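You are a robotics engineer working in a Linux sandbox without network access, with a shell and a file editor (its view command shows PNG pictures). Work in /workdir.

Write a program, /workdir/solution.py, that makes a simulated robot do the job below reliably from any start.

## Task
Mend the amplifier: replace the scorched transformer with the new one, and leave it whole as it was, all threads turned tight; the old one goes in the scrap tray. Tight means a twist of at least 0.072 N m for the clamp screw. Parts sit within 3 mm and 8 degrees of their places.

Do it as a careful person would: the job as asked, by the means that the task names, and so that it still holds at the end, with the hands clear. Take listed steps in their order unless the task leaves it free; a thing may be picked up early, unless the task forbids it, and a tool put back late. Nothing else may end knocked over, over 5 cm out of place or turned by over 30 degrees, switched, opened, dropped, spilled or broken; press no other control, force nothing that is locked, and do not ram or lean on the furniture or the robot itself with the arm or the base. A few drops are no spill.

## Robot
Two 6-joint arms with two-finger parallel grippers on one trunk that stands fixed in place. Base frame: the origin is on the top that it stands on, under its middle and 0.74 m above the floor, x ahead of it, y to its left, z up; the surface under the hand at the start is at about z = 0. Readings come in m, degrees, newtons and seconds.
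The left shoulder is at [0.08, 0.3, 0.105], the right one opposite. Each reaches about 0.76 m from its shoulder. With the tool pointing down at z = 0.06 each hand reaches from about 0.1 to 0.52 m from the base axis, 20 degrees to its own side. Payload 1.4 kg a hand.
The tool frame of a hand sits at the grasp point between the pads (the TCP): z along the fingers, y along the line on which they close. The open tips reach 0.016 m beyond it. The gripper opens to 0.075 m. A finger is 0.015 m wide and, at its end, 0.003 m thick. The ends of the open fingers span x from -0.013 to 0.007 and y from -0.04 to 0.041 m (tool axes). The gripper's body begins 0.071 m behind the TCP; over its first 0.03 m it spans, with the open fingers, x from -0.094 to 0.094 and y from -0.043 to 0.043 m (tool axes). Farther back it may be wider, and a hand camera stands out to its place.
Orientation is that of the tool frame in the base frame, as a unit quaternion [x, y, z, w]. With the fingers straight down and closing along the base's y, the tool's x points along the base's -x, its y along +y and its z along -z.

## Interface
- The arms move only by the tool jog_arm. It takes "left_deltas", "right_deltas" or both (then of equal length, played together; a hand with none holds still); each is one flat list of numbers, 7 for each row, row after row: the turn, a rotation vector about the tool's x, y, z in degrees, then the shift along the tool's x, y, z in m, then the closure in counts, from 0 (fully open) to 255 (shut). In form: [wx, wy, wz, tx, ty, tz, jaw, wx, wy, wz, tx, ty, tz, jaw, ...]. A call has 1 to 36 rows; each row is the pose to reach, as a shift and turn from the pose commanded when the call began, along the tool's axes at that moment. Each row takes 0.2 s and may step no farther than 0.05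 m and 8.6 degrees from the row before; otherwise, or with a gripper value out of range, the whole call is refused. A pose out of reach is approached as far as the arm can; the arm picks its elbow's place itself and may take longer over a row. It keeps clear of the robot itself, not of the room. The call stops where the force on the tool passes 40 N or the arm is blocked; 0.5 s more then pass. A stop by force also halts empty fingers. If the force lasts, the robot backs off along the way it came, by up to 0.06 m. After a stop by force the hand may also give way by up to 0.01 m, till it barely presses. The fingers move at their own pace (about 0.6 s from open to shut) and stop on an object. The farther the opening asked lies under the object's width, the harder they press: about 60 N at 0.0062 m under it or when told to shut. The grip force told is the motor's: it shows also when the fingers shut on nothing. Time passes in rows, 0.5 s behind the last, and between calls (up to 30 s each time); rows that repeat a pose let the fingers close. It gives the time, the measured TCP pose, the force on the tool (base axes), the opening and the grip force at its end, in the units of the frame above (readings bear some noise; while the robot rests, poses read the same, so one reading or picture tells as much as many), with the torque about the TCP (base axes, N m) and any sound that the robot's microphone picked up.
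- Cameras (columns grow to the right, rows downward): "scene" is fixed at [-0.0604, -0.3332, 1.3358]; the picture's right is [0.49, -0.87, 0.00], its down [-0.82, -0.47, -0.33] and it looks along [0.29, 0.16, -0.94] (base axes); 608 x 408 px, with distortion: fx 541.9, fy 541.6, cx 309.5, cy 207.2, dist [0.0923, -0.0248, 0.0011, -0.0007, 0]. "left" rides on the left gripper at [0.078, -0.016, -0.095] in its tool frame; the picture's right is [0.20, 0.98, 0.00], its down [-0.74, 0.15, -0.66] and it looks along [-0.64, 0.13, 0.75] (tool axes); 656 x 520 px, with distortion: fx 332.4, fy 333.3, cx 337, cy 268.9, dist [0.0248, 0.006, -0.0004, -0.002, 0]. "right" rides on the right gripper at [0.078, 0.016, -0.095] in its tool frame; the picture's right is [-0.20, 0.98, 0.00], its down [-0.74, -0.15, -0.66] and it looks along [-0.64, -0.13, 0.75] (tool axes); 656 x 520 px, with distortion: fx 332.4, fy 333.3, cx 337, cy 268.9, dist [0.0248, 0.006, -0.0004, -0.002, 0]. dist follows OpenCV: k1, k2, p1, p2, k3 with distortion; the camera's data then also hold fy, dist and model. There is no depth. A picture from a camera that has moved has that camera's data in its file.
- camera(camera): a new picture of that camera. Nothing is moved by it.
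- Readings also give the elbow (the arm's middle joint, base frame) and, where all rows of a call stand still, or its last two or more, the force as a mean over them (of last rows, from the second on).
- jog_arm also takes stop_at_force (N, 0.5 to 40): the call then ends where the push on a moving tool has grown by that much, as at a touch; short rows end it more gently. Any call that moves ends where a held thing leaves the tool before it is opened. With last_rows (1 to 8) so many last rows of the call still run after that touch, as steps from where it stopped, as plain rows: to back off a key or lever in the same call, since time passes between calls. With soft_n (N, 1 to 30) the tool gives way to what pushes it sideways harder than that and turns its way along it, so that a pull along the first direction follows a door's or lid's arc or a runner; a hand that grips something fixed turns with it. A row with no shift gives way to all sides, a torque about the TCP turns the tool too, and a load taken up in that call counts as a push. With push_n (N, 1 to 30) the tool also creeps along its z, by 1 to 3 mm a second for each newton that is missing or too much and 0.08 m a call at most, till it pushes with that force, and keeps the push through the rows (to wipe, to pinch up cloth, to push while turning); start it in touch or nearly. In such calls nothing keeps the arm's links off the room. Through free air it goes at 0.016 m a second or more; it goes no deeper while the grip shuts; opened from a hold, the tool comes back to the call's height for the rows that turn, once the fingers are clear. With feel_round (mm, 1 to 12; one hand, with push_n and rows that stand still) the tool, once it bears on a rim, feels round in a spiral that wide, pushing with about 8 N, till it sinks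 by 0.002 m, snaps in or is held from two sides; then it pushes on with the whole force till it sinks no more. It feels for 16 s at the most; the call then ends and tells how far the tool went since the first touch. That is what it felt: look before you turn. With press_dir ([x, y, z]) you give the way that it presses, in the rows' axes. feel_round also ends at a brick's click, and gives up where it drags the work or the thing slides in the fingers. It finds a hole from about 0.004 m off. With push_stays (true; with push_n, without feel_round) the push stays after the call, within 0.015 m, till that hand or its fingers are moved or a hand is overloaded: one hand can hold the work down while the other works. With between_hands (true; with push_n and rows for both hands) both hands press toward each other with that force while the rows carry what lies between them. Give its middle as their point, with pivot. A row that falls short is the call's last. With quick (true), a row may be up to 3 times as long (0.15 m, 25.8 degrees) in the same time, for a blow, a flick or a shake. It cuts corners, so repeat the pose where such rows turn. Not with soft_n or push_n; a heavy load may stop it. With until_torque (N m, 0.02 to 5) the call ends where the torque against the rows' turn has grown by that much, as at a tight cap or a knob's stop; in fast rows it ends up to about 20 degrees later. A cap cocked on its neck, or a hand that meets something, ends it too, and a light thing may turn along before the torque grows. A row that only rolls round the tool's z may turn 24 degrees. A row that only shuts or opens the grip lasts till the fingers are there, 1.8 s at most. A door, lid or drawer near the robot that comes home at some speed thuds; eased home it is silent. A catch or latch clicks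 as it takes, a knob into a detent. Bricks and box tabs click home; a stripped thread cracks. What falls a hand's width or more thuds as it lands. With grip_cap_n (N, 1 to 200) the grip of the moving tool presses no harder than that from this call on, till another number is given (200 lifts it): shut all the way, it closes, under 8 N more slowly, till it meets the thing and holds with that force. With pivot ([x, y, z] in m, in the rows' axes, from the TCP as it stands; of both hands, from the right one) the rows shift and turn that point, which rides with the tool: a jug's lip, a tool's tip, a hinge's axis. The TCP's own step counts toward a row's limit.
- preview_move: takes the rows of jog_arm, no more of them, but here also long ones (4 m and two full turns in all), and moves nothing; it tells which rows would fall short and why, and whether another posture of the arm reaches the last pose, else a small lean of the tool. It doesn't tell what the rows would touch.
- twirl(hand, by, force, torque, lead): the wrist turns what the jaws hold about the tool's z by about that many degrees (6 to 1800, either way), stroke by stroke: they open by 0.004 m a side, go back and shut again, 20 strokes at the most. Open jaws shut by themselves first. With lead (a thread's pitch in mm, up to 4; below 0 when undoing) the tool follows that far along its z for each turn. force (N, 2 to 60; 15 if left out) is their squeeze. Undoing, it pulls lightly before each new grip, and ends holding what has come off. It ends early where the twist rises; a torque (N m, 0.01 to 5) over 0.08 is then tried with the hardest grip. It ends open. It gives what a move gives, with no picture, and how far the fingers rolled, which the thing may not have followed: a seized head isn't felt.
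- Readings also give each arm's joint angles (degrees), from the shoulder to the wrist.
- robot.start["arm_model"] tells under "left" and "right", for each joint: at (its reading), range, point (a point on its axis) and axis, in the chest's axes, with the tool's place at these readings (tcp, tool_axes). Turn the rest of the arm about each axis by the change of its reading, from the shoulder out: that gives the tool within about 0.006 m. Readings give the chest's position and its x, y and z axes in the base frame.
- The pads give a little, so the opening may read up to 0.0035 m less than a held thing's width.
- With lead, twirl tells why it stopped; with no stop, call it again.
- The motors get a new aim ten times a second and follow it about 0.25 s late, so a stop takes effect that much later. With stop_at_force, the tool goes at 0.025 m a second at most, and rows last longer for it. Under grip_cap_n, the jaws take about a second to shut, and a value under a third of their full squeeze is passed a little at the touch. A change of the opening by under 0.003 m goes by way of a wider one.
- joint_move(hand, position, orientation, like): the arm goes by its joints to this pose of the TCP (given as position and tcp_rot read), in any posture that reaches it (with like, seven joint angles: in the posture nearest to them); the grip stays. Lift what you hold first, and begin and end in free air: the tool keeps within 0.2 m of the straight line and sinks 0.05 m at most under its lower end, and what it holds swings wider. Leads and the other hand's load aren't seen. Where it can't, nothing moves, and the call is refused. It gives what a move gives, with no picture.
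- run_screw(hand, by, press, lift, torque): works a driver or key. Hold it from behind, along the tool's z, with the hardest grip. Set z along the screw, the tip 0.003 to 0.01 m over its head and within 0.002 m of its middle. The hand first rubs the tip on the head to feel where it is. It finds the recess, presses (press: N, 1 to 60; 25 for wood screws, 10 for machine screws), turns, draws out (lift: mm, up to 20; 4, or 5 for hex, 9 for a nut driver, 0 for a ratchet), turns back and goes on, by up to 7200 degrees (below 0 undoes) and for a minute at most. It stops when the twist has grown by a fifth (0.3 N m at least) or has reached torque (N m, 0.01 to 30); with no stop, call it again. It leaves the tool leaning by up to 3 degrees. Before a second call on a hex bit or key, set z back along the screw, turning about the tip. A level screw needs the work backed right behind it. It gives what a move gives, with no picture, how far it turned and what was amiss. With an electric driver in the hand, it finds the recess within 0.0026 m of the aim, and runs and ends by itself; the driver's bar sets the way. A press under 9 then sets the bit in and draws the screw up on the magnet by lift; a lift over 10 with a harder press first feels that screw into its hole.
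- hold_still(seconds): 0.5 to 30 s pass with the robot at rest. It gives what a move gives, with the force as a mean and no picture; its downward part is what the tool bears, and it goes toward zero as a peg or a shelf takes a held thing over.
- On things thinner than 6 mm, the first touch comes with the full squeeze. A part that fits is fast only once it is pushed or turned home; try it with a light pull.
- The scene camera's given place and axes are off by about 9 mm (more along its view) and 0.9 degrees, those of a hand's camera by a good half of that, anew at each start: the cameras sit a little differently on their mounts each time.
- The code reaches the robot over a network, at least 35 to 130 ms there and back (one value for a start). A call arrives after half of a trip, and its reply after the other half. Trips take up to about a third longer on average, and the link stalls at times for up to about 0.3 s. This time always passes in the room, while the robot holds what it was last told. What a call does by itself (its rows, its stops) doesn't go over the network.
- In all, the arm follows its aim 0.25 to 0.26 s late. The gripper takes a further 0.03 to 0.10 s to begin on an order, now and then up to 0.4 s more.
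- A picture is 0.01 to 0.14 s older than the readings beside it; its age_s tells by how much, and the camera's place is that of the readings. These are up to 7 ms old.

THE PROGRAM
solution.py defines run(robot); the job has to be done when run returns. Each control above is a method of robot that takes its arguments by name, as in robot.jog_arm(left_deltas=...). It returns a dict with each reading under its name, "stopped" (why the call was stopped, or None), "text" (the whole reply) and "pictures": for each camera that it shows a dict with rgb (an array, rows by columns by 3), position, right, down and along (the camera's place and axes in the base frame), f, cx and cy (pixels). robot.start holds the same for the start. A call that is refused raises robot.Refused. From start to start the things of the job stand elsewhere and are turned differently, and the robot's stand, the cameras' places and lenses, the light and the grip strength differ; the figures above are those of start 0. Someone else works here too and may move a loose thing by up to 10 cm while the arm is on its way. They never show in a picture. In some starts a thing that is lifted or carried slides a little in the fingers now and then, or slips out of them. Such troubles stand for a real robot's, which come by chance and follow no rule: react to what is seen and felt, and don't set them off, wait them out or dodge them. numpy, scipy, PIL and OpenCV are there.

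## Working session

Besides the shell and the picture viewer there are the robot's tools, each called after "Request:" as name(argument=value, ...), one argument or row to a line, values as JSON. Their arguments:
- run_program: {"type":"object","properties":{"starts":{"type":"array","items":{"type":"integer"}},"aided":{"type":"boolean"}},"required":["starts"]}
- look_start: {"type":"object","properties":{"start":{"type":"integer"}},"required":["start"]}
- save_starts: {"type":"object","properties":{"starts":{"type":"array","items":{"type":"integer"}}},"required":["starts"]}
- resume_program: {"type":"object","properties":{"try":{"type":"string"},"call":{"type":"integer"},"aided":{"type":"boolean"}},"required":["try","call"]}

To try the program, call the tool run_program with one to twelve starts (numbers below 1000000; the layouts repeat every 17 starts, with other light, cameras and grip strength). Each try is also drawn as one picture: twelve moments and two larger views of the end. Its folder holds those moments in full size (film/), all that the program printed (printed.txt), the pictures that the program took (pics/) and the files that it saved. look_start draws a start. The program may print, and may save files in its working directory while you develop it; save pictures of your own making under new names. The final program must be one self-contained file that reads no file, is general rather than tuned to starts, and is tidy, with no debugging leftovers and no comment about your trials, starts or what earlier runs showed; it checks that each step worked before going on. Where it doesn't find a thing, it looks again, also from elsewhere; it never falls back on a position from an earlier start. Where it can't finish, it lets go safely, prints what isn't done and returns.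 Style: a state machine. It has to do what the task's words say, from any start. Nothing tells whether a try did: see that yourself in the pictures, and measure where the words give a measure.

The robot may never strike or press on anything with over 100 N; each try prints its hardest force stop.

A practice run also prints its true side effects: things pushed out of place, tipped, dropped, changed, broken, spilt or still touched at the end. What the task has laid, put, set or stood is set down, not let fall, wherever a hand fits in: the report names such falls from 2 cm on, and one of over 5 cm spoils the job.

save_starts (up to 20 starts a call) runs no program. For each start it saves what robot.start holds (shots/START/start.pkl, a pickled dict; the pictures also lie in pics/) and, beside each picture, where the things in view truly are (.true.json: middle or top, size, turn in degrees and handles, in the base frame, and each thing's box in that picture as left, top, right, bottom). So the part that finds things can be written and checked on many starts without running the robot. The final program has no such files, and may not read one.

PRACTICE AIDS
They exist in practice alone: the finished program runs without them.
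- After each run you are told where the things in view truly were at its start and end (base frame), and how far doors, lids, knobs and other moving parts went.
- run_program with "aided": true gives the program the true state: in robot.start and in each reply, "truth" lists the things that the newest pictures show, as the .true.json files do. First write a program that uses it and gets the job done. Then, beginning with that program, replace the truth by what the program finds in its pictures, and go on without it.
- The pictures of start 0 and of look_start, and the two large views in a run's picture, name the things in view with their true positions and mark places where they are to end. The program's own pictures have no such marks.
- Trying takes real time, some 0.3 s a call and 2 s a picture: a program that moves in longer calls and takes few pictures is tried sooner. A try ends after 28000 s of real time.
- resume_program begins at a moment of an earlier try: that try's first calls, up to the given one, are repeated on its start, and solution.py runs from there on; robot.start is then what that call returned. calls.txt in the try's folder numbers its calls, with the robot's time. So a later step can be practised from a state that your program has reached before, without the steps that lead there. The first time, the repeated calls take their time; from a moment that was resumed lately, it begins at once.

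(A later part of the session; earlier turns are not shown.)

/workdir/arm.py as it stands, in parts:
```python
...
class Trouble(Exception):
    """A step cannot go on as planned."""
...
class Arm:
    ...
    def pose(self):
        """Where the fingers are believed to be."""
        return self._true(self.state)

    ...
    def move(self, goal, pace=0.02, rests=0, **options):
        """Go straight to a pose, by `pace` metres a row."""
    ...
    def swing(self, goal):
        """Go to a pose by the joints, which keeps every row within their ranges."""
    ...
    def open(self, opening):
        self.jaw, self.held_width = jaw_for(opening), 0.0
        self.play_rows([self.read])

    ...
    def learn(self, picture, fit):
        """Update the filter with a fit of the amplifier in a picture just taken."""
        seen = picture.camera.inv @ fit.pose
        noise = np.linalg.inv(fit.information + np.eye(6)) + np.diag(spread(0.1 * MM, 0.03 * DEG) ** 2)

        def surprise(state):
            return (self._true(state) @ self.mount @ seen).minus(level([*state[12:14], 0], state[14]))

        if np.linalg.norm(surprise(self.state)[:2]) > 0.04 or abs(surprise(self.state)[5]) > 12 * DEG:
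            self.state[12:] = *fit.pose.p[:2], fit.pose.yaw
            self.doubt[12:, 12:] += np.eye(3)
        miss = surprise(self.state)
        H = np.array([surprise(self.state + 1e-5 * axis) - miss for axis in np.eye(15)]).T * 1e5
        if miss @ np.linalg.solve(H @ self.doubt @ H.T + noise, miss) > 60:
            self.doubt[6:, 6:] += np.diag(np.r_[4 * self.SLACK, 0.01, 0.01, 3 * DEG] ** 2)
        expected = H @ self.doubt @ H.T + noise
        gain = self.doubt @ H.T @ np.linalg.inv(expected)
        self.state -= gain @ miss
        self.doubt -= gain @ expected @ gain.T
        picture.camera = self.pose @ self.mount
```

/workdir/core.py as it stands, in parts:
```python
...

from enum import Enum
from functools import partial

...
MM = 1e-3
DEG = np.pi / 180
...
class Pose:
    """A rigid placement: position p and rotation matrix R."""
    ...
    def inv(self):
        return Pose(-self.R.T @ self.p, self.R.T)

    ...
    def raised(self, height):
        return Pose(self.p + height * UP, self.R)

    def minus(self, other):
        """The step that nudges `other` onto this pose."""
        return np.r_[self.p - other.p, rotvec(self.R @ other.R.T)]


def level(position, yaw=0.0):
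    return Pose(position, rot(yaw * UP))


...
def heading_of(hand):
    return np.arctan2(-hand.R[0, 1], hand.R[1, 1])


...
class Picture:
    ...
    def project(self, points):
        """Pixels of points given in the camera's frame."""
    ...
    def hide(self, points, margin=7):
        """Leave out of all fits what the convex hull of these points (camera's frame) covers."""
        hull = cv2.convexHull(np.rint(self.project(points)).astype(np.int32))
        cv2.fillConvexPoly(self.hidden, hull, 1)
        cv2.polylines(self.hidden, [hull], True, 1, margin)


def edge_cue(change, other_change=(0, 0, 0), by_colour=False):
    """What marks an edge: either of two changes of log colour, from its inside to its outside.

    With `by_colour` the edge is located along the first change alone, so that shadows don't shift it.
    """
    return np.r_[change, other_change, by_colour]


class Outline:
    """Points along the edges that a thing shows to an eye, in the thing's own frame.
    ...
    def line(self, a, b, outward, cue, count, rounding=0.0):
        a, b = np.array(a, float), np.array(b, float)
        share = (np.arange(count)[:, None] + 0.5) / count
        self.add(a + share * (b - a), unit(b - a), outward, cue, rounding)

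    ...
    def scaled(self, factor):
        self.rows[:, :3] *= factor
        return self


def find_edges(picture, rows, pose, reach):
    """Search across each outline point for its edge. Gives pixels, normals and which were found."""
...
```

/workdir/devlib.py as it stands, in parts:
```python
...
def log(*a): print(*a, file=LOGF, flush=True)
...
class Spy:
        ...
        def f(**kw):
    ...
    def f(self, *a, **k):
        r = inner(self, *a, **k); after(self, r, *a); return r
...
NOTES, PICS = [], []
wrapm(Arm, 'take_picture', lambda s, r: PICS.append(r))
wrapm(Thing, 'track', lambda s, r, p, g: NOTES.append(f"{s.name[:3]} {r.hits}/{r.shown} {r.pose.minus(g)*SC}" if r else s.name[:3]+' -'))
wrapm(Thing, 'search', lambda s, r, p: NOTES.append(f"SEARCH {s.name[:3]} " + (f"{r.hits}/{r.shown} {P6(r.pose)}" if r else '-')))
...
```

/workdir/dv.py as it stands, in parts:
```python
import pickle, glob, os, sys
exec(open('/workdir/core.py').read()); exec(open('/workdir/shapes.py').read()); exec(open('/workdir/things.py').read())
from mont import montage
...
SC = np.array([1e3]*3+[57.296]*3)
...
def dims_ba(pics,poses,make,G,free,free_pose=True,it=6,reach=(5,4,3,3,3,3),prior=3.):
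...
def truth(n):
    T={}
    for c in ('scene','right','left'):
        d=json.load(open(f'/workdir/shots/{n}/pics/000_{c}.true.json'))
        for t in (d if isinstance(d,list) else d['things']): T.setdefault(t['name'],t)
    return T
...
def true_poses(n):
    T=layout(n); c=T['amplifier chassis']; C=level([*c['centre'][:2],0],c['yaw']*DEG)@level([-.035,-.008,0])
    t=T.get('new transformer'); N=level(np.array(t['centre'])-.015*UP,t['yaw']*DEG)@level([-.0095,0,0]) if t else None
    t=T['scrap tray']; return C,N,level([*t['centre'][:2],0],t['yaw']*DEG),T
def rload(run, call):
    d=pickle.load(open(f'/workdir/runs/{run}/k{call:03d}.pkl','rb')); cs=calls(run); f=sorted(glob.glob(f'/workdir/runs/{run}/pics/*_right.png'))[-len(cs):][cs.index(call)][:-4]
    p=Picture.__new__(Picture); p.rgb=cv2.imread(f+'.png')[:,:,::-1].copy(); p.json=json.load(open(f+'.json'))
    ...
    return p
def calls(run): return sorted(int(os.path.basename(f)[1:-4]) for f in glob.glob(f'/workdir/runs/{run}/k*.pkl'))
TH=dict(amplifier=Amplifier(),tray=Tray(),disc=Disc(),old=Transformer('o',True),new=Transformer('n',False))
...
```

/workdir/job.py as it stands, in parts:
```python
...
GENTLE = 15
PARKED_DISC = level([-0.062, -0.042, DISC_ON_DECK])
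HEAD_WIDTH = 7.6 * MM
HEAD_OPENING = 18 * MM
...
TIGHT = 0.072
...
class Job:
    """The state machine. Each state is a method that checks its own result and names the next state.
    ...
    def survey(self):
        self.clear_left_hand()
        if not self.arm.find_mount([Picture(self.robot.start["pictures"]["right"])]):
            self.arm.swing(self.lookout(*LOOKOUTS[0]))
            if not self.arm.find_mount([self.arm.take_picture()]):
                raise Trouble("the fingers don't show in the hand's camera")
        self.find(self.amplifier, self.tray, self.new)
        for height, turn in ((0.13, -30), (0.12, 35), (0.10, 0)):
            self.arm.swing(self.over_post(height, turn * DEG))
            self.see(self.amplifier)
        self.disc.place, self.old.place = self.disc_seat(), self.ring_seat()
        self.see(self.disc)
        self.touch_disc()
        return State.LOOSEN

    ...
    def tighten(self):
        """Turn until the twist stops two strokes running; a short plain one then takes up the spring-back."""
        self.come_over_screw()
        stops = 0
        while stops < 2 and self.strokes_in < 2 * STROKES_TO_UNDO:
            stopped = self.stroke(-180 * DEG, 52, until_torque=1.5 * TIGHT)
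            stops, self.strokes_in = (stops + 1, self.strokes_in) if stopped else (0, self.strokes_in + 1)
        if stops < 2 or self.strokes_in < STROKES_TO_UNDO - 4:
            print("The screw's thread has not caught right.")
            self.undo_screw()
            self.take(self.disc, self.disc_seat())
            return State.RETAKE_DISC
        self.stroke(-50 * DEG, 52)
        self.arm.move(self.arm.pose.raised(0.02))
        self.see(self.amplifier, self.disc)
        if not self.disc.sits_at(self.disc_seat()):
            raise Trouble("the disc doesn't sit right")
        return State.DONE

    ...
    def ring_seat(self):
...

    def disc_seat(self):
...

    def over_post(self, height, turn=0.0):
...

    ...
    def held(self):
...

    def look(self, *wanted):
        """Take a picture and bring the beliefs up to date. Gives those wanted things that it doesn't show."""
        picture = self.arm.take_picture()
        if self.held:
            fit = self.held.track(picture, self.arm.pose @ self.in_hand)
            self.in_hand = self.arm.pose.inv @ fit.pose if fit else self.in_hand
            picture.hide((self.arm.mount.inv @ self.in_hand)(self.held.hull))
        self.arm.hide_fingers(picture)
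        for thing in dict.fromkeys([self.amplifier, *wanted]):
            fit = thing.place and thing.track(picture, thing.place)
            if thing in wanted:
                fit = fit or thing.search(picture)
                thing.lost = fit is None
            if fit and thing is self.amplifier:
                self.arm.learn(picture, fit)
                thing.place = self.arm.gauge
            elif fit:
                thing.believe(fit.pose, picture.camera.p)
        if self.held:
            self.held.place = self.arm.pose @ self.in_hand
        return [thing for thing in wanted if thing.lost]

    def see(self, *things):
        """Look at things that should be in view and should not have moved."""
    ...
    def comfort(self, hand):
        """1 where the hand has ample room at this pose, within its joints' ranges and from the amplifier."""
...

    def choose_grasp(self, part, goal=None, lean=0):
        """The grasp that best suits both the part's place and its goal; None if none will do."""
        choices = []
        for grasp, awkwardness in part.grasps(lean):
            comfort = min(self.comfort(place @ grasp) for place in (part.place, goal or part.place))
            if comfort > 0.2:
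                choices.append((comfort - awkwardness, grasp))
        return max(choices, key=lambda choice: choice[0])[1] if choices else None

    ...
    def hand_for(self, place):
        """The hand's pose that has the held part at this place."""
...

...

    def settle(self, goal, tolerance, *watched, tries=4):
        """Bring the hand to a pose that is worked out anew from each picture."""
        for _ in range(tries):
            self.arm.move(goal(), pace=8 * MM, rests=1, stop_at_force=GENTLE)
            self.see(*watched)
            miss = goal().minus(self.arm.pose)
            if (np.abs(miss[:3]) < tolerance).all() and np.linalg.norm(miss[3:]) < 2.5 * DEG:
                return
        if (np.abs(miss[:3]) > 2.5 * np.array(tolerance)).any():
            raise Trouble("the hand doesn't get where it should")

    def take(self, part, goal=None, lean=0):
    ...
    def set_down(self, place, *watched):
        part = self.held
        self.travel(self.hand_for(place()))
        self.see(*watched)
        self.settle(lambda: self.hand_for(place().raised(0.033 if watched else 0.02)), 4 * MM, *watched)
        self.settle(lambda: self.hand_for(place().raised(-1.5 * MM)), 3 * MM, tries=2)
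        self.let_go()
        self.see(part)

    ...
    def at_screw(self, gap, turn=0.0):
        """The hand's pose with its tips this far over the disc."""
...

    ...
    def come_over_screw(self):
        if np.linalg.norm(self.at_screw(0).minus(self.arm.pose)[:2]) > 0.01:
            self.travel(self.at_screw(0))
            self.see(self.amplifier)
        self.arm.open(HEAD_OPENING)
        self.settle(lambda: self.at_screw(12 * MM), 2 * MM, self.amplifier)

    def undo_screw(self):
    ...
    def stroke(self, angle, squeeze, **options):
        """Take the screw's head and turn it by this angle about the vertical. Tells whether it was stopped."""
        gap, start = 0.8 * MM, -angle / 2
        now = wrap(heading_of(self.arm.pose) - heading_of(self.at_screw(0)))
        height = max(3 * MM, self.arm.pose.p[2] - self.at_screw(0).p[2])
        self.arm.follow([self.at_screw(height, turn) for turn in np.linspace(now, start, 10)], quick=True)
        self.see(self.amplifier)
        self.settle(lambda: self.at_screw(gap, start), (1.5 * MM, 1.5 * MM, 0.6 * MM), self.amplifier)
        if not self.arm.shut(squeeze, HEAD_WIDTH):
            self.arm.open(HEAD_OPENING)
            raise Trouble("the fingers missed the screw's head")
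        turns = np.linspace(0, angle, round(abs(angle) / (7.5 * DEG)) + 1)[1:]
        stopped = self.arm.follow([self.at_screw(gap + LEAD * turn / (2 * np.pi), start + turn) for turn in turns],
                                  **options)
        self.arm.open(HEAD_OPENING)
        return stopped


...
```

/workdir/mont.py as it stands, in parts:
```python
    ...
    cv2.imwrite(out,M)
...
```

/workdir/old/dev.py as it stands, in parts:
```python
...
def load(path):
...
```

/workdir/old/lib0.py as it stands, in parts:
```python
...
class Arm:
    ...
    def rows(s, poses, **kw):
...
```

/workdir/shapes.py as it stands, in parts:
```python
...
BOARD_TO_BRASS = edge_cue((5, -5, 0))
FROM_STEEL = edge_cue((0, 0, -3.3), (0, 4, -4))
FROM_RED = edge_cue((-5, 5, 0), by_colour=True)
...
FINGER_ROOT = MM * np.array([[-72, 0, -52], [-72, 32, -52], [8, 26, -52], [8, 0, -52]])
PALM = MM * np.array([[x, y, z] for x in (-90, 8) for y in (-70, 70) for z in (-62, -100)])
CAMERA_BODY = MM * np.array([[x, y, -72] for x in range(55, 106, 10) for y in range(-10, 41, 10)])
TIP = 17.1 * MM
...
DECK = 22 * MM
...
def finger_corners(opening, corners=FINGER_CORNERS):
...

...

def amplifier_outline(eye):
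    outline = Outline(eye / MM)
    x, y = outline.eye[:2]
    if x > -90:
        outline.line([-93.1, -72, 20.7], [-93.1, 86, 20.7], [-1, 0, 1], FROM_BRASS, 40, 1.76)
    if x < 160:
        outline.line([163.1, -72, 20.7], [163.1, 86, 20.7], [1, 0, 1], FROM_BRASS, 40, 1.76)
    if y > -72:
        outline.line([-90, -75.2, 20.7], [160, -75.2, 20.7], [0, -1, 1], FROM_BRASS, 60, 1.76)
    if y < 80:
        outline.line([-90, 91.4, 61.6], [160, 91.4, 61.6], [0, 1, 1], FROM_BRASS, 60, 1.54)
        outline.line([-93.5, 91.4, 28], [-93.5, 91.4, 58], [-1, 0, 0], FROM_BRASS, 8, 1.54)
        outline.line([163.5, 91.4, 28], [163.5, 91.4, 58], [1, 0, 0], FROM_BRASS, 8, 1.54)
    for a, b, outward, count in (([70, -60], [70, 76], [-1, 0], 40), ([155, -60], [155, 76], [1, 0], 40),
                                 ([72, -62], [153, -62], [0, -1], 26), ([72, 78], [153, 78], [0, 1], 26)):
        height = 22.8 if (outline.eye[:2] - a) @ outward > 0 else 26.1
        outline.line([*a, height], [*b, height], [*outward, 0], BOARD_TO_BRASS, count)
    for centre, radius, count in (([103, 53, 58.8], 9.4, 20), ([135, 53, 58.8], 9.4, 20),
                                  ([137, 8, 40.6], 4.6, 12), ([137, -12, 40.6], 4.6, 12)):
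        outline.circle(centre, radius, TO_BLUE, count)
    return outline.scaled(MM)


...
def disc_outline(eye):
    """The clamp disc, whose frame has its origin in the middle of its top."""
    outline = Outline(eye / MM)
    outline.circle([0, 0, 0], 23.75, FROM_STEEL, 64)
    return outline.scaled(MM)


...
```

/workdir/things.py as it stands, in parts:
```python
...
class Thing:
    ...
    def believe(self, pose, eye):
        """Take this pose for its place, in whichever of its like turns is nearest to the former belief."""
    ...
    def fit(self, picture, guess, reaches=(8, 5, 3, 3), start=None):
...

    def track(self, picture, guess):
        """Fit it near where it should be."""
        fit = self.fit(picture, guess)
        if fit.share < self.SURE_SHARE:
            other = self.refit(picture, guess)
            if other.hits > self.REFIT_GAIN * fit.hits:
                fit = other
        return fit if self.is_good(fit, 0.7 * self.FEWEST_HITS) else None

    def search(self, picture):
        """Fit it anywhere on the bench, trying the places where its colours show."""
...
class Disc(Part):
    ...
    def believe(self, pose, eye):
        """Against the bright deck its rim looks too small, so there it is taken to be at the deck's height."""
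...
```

View /workdir/view/a.png

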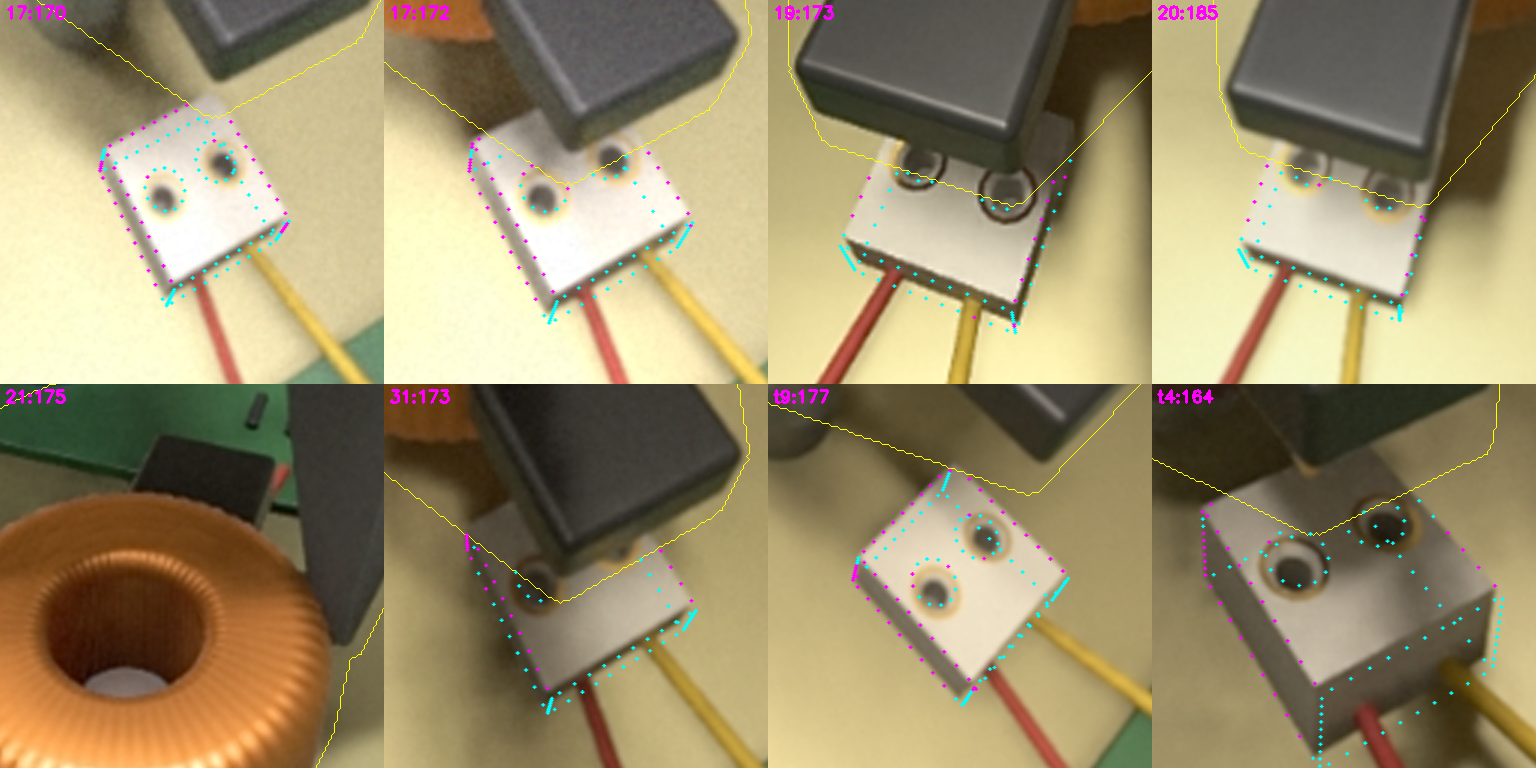

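```bash
cd /workdir && cat > s7.py <<'E'
from dv import *
items=[]
for run in ('023_start17','023_start19','023_start20','023_start21','023_start31','016_start9','016_start4','016_start1'):
    for c in calls(run):
        d=pickle.load(open(f'runs/{run}/k{c:03d}.pkl','rb'))
        if d['places']['old'][0]!='P': continue
        A=Pose(*d['chassis']); free=all(np.linalg.norm(Pose(*d['places'][k][1:]).p-A.raised(DECK).p)>.025 for k in ('old','new'))
        if not free: continue
        p=rload(run,c); f=TH['amplifier'].fit(p,p.places['amplifier'])
        if f.hits>95 and f.share>.85: items.append((p,f.pose))
print(len(items))
def make(G):
    def sh(eye):
        o=amplifier_outline(eye); s=Outline(eye/MM); x0,x1,y0,y1,z=[G[k] for k in ('x0','x1','y0','y1','z')]
        for a,b,out in (([x0,y0+2],[x0,y1-2],[-1,0]),([x1,y0+2],[x1,y1-2],[1,0]),([x0+2,y0],[x1-2,y0],[0,-1]),([x0+2,y1],[x1-2,y1],[0,1])):
            s.line([*a,z],[*b,z],[*out,0],FROM_STEEL,10)
        o.rows=np.vstack([o.rows,s.scaled(MM).rows]); return o
    return sh
G,poses=dims_ba([i[0] for i in items],[i[1] for i in items],make,dict(x0=30,x1=52,y0=-11,y1=11,z=34),['x0','x1','y0','y1','z'])
for (p,_),q in zip(items,poses):
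    rel=p.camera.inv@q; rows=make(G)(rel.inv.p).rows[-40:]; hit,n,ok,seen=find_edges(p,rows,rel,3); m=((hit-p.project(rel(rows[:,:3])))*n).sum(1)
    print(p.name,seen.reshape(4,10).sum(1),ok.reshape(4,10).sum(1),np.array([np.median(a[b]) if b.any() else np.nan for a,b in zip(m.reshape(4,10),ok.reshape(4,10))]))
E
python3 s7.py
```

```text
20
0 3191 med 0.098
1 3174 med 0.087
2 3154 med 0.084
3 3155 med 0.084
4 3154 med 0.085
5 3154 med 0.085
{'x0': (np.float64(29.89), np.float64(0.09)), 'x1': (np.float64(52.17), np.float64(0.04)), 'y0': (np.float64(-11.12), np.float64(0.06)), 'y1': (np.float64(11.09), np.float64(0.07)), 'z': (np.float64(34.15), np.float64(0.16))}
023_start17:170 [ 8 10 10  9] [ 8 10 10  9] [-0.23  0.01  0.02  0.15]
023_start17:172 [ 0 10 10  5] [ 0 10 10  5] [ nan 0.2  0.06 0.16]
023_start17:174 [ 0 10 10  4] [ 0 10 10  4] [  nan  0.18 -0.04  0.11]
023_start17:176 [ 0 10 10  4] [ 0 10 10  4] [  nan  0.13 -0.01  0.11]
023_start19:171 [ 3 10 10 10] [ 3 10 10 10] [-0.2  -0.04 -0.16 -0.19]
023_start19:173 [ 0 10  4  8] [ 0 10  4  8] [  nan -0.1  -0.17 -0.03]
023_start20:183 [ 0 10 10 10] [ 0 10  9 10] [  nan  0.03 -0.14 -0.15]
023_start20:185 [ 0 10  5  5] [ 0 10  5  5] [  nan  0.03  0.06 -0.04]
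023_start20:187 [ 0 10  4  5] [ 0 10  4  5] [  nan  0.07 -0.05 -0.1 ]
023_start21:173 [0 0 0 0] [0 0 0 0] [nan nan nan nan]
023_start31:171 [ 5 10 10  9] [ 5 10 10  9] [-0.19 -0.23 -0.06 -0.11]
023_start31:173 [ 0 10 10  3] [ 0 10 10  3] [  nan -0.07  0.01 -0.14]
023_start31:175 [ 0 10 10  3] [ 0 10 10  3] [  nan -0.12 -0.01 -0.12]
023_start31:177 [ 0 10  8  3] [ 0 10  8  3] [  nan -0.1   0.01 -0.2 ]
016_start4:146 [0 0 0 0] [0 0 0 0] [nan nan nan nan]
016_start4:150 [10 10 10 10] [10 10 10 10] [ 0.09 -0.02  0.28  0.22]
016_start4:152 [0 0 0 0] [0 0 0 0] [nan nan nan nan]
016_start4:158 [10 10 10 10] [10 10 10 10] [ 0.15 -0.01  0.37  0.28]
016_start4:160 [0 0 0 0] [0 0 0 0] [nan nan nan nan]
016_start1:154 [10 10 10 10] [10 10 10 10] [0.04 0.09 0.07 0.21]
```

```bash
cd /workdir && cat > ed.py <<'E'
def sub(path, pairs):
    s=open('/workdir/'+path).read()
    for a,b in pairs:
        assert s.count(a)==1,(path,a,s.count(a))
        s=s.replace(a,b)
    open('/workdir/'+path,'w').write(s)
E
python3 - <<'E'
from ed import sub
sub('core.py',[("from enum import Enum\n","from copy import copy\nfrom enum import Enum\n"),
('''        cv2.polylines(self.hidden, [hull], True, 1, margin)
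''','''        cv2.polylines(self.hidden, [hull], True, 1, margin)

    def without(self, hulls):
        """A copy in which these hulls (base frame) are hidden too."""
        other = copy(self)
        other.hidden = self.hidden.copy()
        for points in map(self.camera.inv, hulls):
            if points[:, 2].min() > 0.02:
                other.hide(points)
        return other
''')])
sub('shapes.py',[
("FROM_STEEL = ","FROM_PALE = "),("23.75, FROM_STEEL","23.75, FROM_PALE"),
('''    for centre, radius, count in (([103''','''    for a, b, outward in (([29.9, -9], [29.9, 9], [-1, 0]), ([52.2, -9], [52.2, 9], [1, 0]),
                          ([32, -11.1], [50, -11.1], [0, -1]), ([32, 11.1], [50, 11.1], [0, 1])):
        outline.line([*a, 34.1], [*b, 34.1], [*outward, 0], FROM_PALE, 12)
    for centre, radius, count in (([103'''),
("def amplifier_outline(eye):\n",'''def amplifier_outline(eye):
    """The edges of the deck, the wall, the circuit board, the socket and the capacitors' tops."""
'''),
("CAMERA_BODY =","HAND_BODY = MM * np.array([[x, y, -71] for x in (-94, 94) for y in (-43, 43)] + [[-72, -60, -52], [-72, 60, -52]])\nCAMERA_BODY ="),
])
sub('things.py',[('''    def track(self, picture, guess):
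        """Fit it near where it should be."""
        fit = self.fit(picture, guess)
        if fit.share < self.SURE_SHARE:''','''    def track(self, picture, guess, sure_share=None):
        """Fit it near where it should be. A poor fit is made again, more widely."""
        fit = self.fit(picture, guess)
        if fit.share < (sure_share or self.SURE_SHARE):''')])
sub('arm.py',[('''        self.doubt -= gain @ expected @ gain.T
        picture.camera = self.pose @ self.mount''','''        self.doubt -= gain @ expected @ gain.T''')])
sub('job.py',[
('''            fit = self.held.track(picture, self.arm.pose @ self.in_hand)
''','''            fit = self.held.track(picture, self.arm.pose @ self.in_hand, sure_share=0.65)
'''),
('''        for thing in dict.fromkeys([self.amplifier, *wanted]):
            fit = thing.place and thing.track(picture, thing.place)
            if thing in wanted:
                fit = fit or thing.search(picture)
                thing.lost = fit is None
            if fit and thing is self.amplifier:
                self.arm.learn(picture, fit)
                thing.place = self.arm.gauge
            elif fit:
                thing.believe(fit.pose, picture.camera.p)
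''','''        parts = [part for part in (self.disc, self.old, self.new) if part.place and part is not self.held]
        for thing in dict.fromkeys([self.amplifier, *wanted]):
            view = picture.without([part.place(part.hull) for part in parts if thing not in parts and not part.lost])
            fit = thing.place and thing.track(view, thing.place)
            if thing in wanted:
                fit = fit or thing.search(view)
                thing.lost = fit is None
            if fit and thing is self.amplifier:
                self.arm.learn(picture, fit)
                thing.place, picture.camera = self.arm.gauge, self.arm.pose @ self.arm.mount
            elif fit:
                thing.believe(fit.pose, picture.camera.p)
'''),
('''            self.arm.swing(self.over_post(height, turn * DEG))
            self.see(self.amplifier)
        self.disc.place, self.old.place = self.disc_seat(), self.ring_seat()
''','''            self.disc.place, self.old.place = self.disc_seat(), self.ring_seat()
            self.arm.swing(self.over_post(height, turn * DEG))
            self.see(self.amplifier)
'''),
('''        """The grasp that best suits both the part's place and its goal; None if none will do."""
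''','''        """The grasp that best suits both the part's place and its goal; None if none will do.

        The hand had better not jut out far beyond the part, where something may stand upright.
        """
'''),
('''            if comfort > 0.2:
                choices.append((comfort - awkwardness, grasp))
''','''            jut = (((part.place @ grasp)(HAND_BODY) - part.place.p) @ [1, 0, -0.7]).max() - 0.03
            if comfort > 0.2:
                choices.append((comfort - awkwardness - 10 * max(jut, 0), grasp))
'''),
('''    def settle(self, goal, tolerance, *watched, tries=4):
        """Bring the hand to a pose that is worked out anew from each picture."""
        for _ in range(tries):
            self.arm.move(goal(), pace=8 * MM, rests=1, stop_at_force=GENTLE)
            self.see(*watched)
            miss = goal().minus(self.arm.pose)
            if (np.abs(miss[:3]) < tolerance).all() and np.linalg.norm(miss[3:]) < 2.5 * DEG:
                return
        if (np.abs(miss[:3]) > 2.5 * np.array(tolerance)).any():
            raise Trouble("the hand doesn't get where it should")
''','''    def settle(self, goal, tolerance, *watched):
        """Bring the hand to a pose that is worked out anew from each picture, more leniently with each try."""
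        for leniency in (1, 1.2, 1.5, 1.8, 2.1, 2.5):
            self.arm.move(goal(), pace=8 * MM, rests=1, stop_at_force=GENTLE)
            self.see(*watched)
            miss = goal().minus(self.arm.pose) / leniency
            if (np.abs(miss[:3]) < tolerance).all() and np.linalg.norm(miss[3:]) < 2.5 * DEG:
                return
        raise Trouble("the hand doesn't get where it should")
'''),
("        self.settle(lambda: self.hand_for(place().raised(-1.5 * MM)), 3 * MM, tries=2)\n","        self.settle(lambda: self.hand_for(place().raised(-1.5 * MM)), (3 * MM, 3 * MM, 6 * MM))\n"),
('''        """Take the screw's head and turn it by this angle about the vertical. Tells whether it was stopped."""''','''        """Take the screw's head and turn it by this angle about the vertical. Tells whether it resisted."""'''),
('''        self.arm.open(HEAD_OPENING)
        return stopped
''','''        resisted = stopped and self.arm.opening > HEAD_WIDTH - 2 * MM
        self.arm.open(HEAD_OPENING)
        return resisted
'''),
('''            stopped = self.stroke(-180 * DEG, 52, until_torque=1.5 * TIGHT)
            stops, self.strokes_in = (stops + 1, self.strokes_in) if stopped else (0, self.strokes_in + 1)
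''','''            if self.stroke(-180 * DEG, 52, until_torque=1.5 * TIGHT):
                stops += 1
            else:
                stops, self.strokes_in = 0, self.strokes_in + 1
'''),
])
sub('devlib.py',[("lambda s, r, p, g: NOTES","lambda s, r, p, g, *a: NOTES")])
E
cat > s6.py <<'E'
from dv import *
exec(open('arm.py').read()); exec(open('job.py').read())
class R: pass
known={0:('023_start17',160),3:('023_start20',None),14:('023_start31',None)}
for n in range(17):
    r=R(); r.start=pickle.load(open(f'shots/{n}/start.pkl','rb')); j=Job(r)
    C,N,T,L=true_poses(n); j.amplifier.place=C; j.tray.place=T; j.new.place=N; j.old.place=j.ring_seat(); j.disc.place=j.disc_seat()
    if n in known:
        run,c=known[n]; k=int(open(f'runs/{run}/log.txt').read().split('== LIFT_NEW call ')[1].split()[0]); c=[x for x in calls(run) if x>k][2]
        N=j.new.place=rload(run,c).places['new']
    f=lambda g: g and (round(heading_of(g)/DEG), round(180-g.tilt/DEG))
    gd=j.choose_grasp(j.disc,C@PARKED_DISC); go=j.choose_grasp(j.old,lean=21); gn=j.choose_grasp(j.new,j.ring_seat())
    lf=L.get('leaflet'); out=[]
    if lf:
      F=level([*lf['centre'][:2],0],lf['yaw']*DEG+np.pi/2)
      for H in (j.disc.place@gd,j.old.place@go,N@gn,j.ring_seat()@gn,j.at_screw(0),j.at_screw(0,.5),j.at_screw(0,-.5),j.at_screw(0,-1),j.at_screw(0,1)):
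        P=(F.inv@H)(np.vstack([HAND_BODY,*finger_corners(.075)])); P=P[np.abs(P[:,1])<.23]
        out.append(-(P[:,0]+.0965-.728*P[:,2]).max()*1e3 if len(P) else 999)
    print(n,'disc',f(gd),'old',f(go),'new',f(gn),round(N.tilt/DEG),round(min(j.comfort(N@gn),j.comfort(j.ring_seat()@gn)),2),np.array(out).round())
E
python3 s6.py
```

```text
0 disc (135, 7) old (165, 21) new (150, 0) 19 1 [257. 234.  27. 222. 245. 251. 255. 248. 248.]
1 disc (165, 0) old (165, 21) new (20, 0) 0 1 [212. 193. 116. 198. 212. 219. 216. 218. 215.]
2 disc (120, 7) old (165, 21) new (-150, 0) 0 1 [256. 224. 130. 218. 237. 246. 246. 241. 241.]
3 disc (180, 0) old (165, 21) new (-150, 0) 15 1 [132. 115.  84. 117. 133. 141. 139. 139. 137.]
4 disc (135, 0) old (135, 21) new (-10, 0) 0 1 [303. 285. 128. 284. 306. 310. 308. 314. 308.]
5 disc (180, 0) old (165, 21) new (165, 0) 0 1 [290. 274. 112. 276. 291. 300. 298. 296. 295.]
6 disc (165, 0) old (165, 21) new (30, 0) 0 1 [151. 132.  89. 130. 155. 153. 161. 151. 157.]
7 disc (120, 7) old (165, 21) new (165, 0) 0 1 [239. 209. 999. 207. 225. 230. 228. 231. 227.]
8 disc (150, 0) old (165, 21) new (-165, 0) 0 1 [277. 256.  43. 260. 276. 284. 285. 280. 280.]
9 disc (165, 0) old (165, 21) new (150, 0) 0 1 [125. 105. 251. 106. 123. 130. 133. 127. 127.]
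10 disc (165, 0) old (165, 21) new (-165, 0) 0 1 [325. 306.  50. 307. 326. 332. 329. 333. 329.]
11 disc (165, 0) old (165, 21) new (-165, 0) 0 1 [186. 167.  75. 167. 185. 194. 192. 190. 189.]
12 disc (135, 0) old (150, 21) new (150, 0) 0 1 [270. 252. 132. 252. 271. 279. 279. 275. 275.]
13 disc (180, 0) old (165, 21) new (150, 0) 0 1 [118. 101. 229. 101. 123. 120. 127. 119. 126.]
14 disc (165, 0) old (165, 21) new (165, 0) 12 1 [247. 228.  38. 230. 248. 253. 251. 255. 250.]
15 disc (180, 0) old (165, 21) new (-150, 0) 0 1 [144. 128. 102. 124. 142. 151. 151. 147. 146.]
16 disc (120, 7) old (165, 21) new (150, 0) 0 1 [228. 196.  49. 184. 207. 214. 212. 213. 210.]
```

```bash
cd /workdir && python3 - <<'E'
from dv import *
for c in (158,160,162,164):
    p=rload('023_start17',c); lf=p.truth.get('leaflet'); F=level([*lf['centre'][:2],0],lf['yaw']*DEG+np.pi/2)
    P=(F.inv@p.hand)(np.vstack([HAND_BODY,*finger_corners(.0735),*finger_corners(.0735,[FINGER_ROOT]*2)]))
    print(c,lf['centre'],(-(P[:,0]+.0965-.728*P[:,2])*1e3).round(), p.places['new'].p, p.truth['new transformer']['centre'])
print(P*1e3)
ims=[cv2.imread(f) for f in sorted(glob.glob('runs/023_start17/film/*'))]; print(sorted(glob.glob('runs/023_start17/film/*')))
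E
```

```text
158 [0.63, -0.195, 0.133] [154.  85. 270. 201. 168.  71. 151. 143. 149. 152. 175. 202.  88.  84.  89.  88. 104. 113. 149. 175. 220. 199.  90.  64. 118. 139.] [ 0.48 -0.37  0.01] [0.473, -0.357, 0.022]
160 [0.63, -0.195, 0.133] [124.  55. 240. 171. 137.  41. 120. 112. 118. 121. 144. 171.  58.  54.  58.  58.  74.  83. 119. 144. 189. 168.  60.  34.  89. 109.] [ 0.48 -0.37  0.01] [0.473, -0.357, 0.022]
162 [0.634, -0.196, 0.133] [113.  43. 226. 156. 127.  29. 109. 101. 107. 110. 132. 160.  46.  41.  46.  45.  61.  70. 108. 134. 177. 156.  48.  22.  75.  96.] [ 0.48 -0.37  0.01] [0.473, -0.357, 0.022]
164 [0.636, -0.196, 0.133] [113.  40. 223. 150. 127.  26. 109. 100. 106. 109. 132. 159.  43.  39.  43.  42.  57.  66. 107. 134. 176. 154.  45.  18.  70.  92.] [ 0.48 -0.37  0.01] [0.473, -0.357, 0.022]
[[-114.65 -226.82  130.11]
 [ -57.88 -166.01  108.33]
 [-255.86 -110.34   87.25]
 [-199.08  -49.53   65.47]
 [-142.32 -231.69  111.54]
 [ -63.09 -146.83   81.15]
 [-149.51 -207.61   76.42]
 [-176.21 -196.65   28.17]
 [-185.   -190.37   24.5 ]
 [-187.47 -191.48   24.81]
 [-190.69 -185.98   51.38]
 [-198.03 -184.7    78.76]
 [ -98.4  -153.53   56.72]
 [-125.93 -146.51   12.82]
 [-136.   -139.37    5.08]
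 [-135.38 -136.51    4.56]
 [-132.36 -123.52   29.38]
 [-125.12 -106.93   51.14]
 [-126.97 -215.25  105.65]
 [-148.1  -237.87  113.75]
 [-204.22 -184.06   93.99]
 [-187.06 -165.68   87.41]
 [ -78.44 -163.27   87.04]
 [ -57.32 -140.65   78.93]
 [-121.37  -95.32   62.21]
 [-138.53 -113.71   68.8 ]]
['runs/023_start17/film/00_0s.png', 'runs/023_start17/film/01_23s.png', 'runs/023_start17/film/02_47s.png', 'runs/023_start17/film/03_72s.png', 'runs/023_start17/film/04_97s.png', 'runs/023_start17/film/05_122s.png', 'runs/023_start17/film/06_146s.png', 'runs/023_start17/film/07_192s.png', 'runs/023_start17/film/08_246s.png', 'runs/023_start17/film/09_306s.png', 'runs/023_start17/film/10_383s.png', 'runs/023_start17/film/11_473s.png']
```

```bash
cd /workdir && python3 - <<'E'
from ed import sub
sub('job.py',[('''        The hand had better not jut out far beyond the part, where something may stand upright.
''','''        Off the amplifier, the hand had better not jut out beyond the part, where something may stand upright.
'''),('''            jut = (((part.place @ grasp)(HAND_BODY) - part.place.p) @ [1, 0, -0.7]).max() - 0.03
            if comfort > 0.2:
                choices.append((comfort - awkwardness - 10 * max(jut, 0), grasp))
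''','''            if part.place.p[2] < DECK - 4 * MM:
                jut = (((part.place @ grasp)(HAND_BODY) - part.place.p) @ [1, 0, -0.5]).max()
                awkwardness += 12 * max(jut - 0.05, 0)
            if comfort > 0.2:
                choices.append((comfort - awkwardness, grasp))
''')])
sub('shapes.py',[("[[-72, -60, -52], [-72, 60, -52]]","[[-72, -69, -52], [-72, 69, -52]]")])
E
sed -i 's/\.728/.505/' s6.py; python3 s6.py
```

```text
0 disc (135, 0) old (165, 21) new (135, 0) 19 1 [212. 221.  11. 200. 211. 214. 222. 215. 235.]
1 disc (135, 0) old (165, 21) new (20, 0) 0 1 [173. 186.  93. 168. 176. 190. 183. 185. 201.]
2 disc (135, 0) old (165, 21) new (-150, 0) 0 1 [203. 213. 107. 211. 203. 209. 213. 208. 227.]
3 disc (135, 0) old (165, 21) new (-150, 0) 15 1 [ 95. 108.  66. 106.  98. 109. 106. 106. 123.]
4 disc (135, 0) old (165, 21) new (-10, 0) 0 1 [291. 249. 105. 255. 270. 289. 275. 281. 295.]
5 disc (135, 0) old (165, 21) new (165, 0) 0 1 [253. 267. 108. 254. 256. 267. 265. 263. 281.]
6 disc (135, 0) old (165, 21) new (30, 0) 0 1 [114. 126.  69. 101. 122. 117. 128. 118. 135.]
7 disc (135, 0) old (165, 21) new (165, 0) 0 1 [188. 200. 999. 177. 189. 205. 195. 198. 214.]
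8 disc (135, 0) old (165, 21) new (-165, 0) 0 1 [242. 250.  41. 248. 242. 247. 252. 247. 266.]
9 disc (135, 0) old (165, 21) new (135, 0) 0 1 [ 85.  99. 233.  72.  90.  94. 100.  94. 113.]
10 disc (135, 0) old (165, 21) new (-165, 0) 0 1 [288. 300.  45. 300. 291. 307. 296. 300. 315.]
11 disc (135, 0) old (165, 21) new (-165, 0) 0 1 [147. 160.  52. 160. 151. 159. 159. 157. 175.]
12 disc (135, 0) old (165, 21) new (150, 0) 0 1 [258. 216. 109. 245. 237. 242. 246. 242. 261.]
13 disc (135, 0) old (165, 21) new (135, 0) 0 1 [ 80.  95. 216.  68.  90.  84.  94.  85. 100.]
14 disc (135, 0) old (165, 21) new (165, 0) 12 1 [209. 221.  36. 216. 212. 229. 218. 222. 237.]
15 disc (135, 0) old (165, 21) new (-150, 0) 0 1 [106. 119.  99. 117. 108. 115. 118. 114. 133.]
16 disc (135, 0) old (165, 21) new (135, 0) 0 1 [174. 183.  52. 162. 171. 184. 179. 180. 196.]
```

```bash
cd /workdir && sh mk && python3 - <<'E'
from dv import *
for c in (168,170,172,176,187,189):
    p=rload('023_start25',c); A=p.places['amplifier']; v=p.without([p.places['disc'](TH['disc'].hull)]); f=TH['amplifier'].track(v,A)
    print(c,f.hits,f.shown,(f.pose.inv@p.places['new']).p*1e3,p.truth['new transformer']['centre'], np.sqrt(np.diag(np.linalg.inv(f.information)))*SC)
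E
```

```text
168 98 103 [-2.29  0.35 85.27] [0.268, -0.167, 0.099] [0.08 0.14 0.12 0.18 0.17 0.08]
170 75 76 [-0.63  1.18 54.61] [0.27, -0.169, 0.069] [0.11 0.13 0.11 0.18 0.17 0.13]
172 65 75 [ 1.14  0.81 53.97] [0.267, -0.162, 0.068] [0.11 0.18 0.11 0.18 0.18 0.12]
176 82 82 [-6.53 -1.66 42.2 ] [0.266, -0.164, 0.06] [0.08 0.1  0.1  0.12 0.15 0.13]
187 64 65 [-0.16  0.11 34.46] [0.269, -0.169, 0.049] [0.11 0.15 0.09 0.13 0.15 0.15]
189 64 64 [-0.44  0.09 33.5 ] [0.269, -0.169, 0.047] [0.11 0.15 0.09 0.14 0.15 0.15]
```

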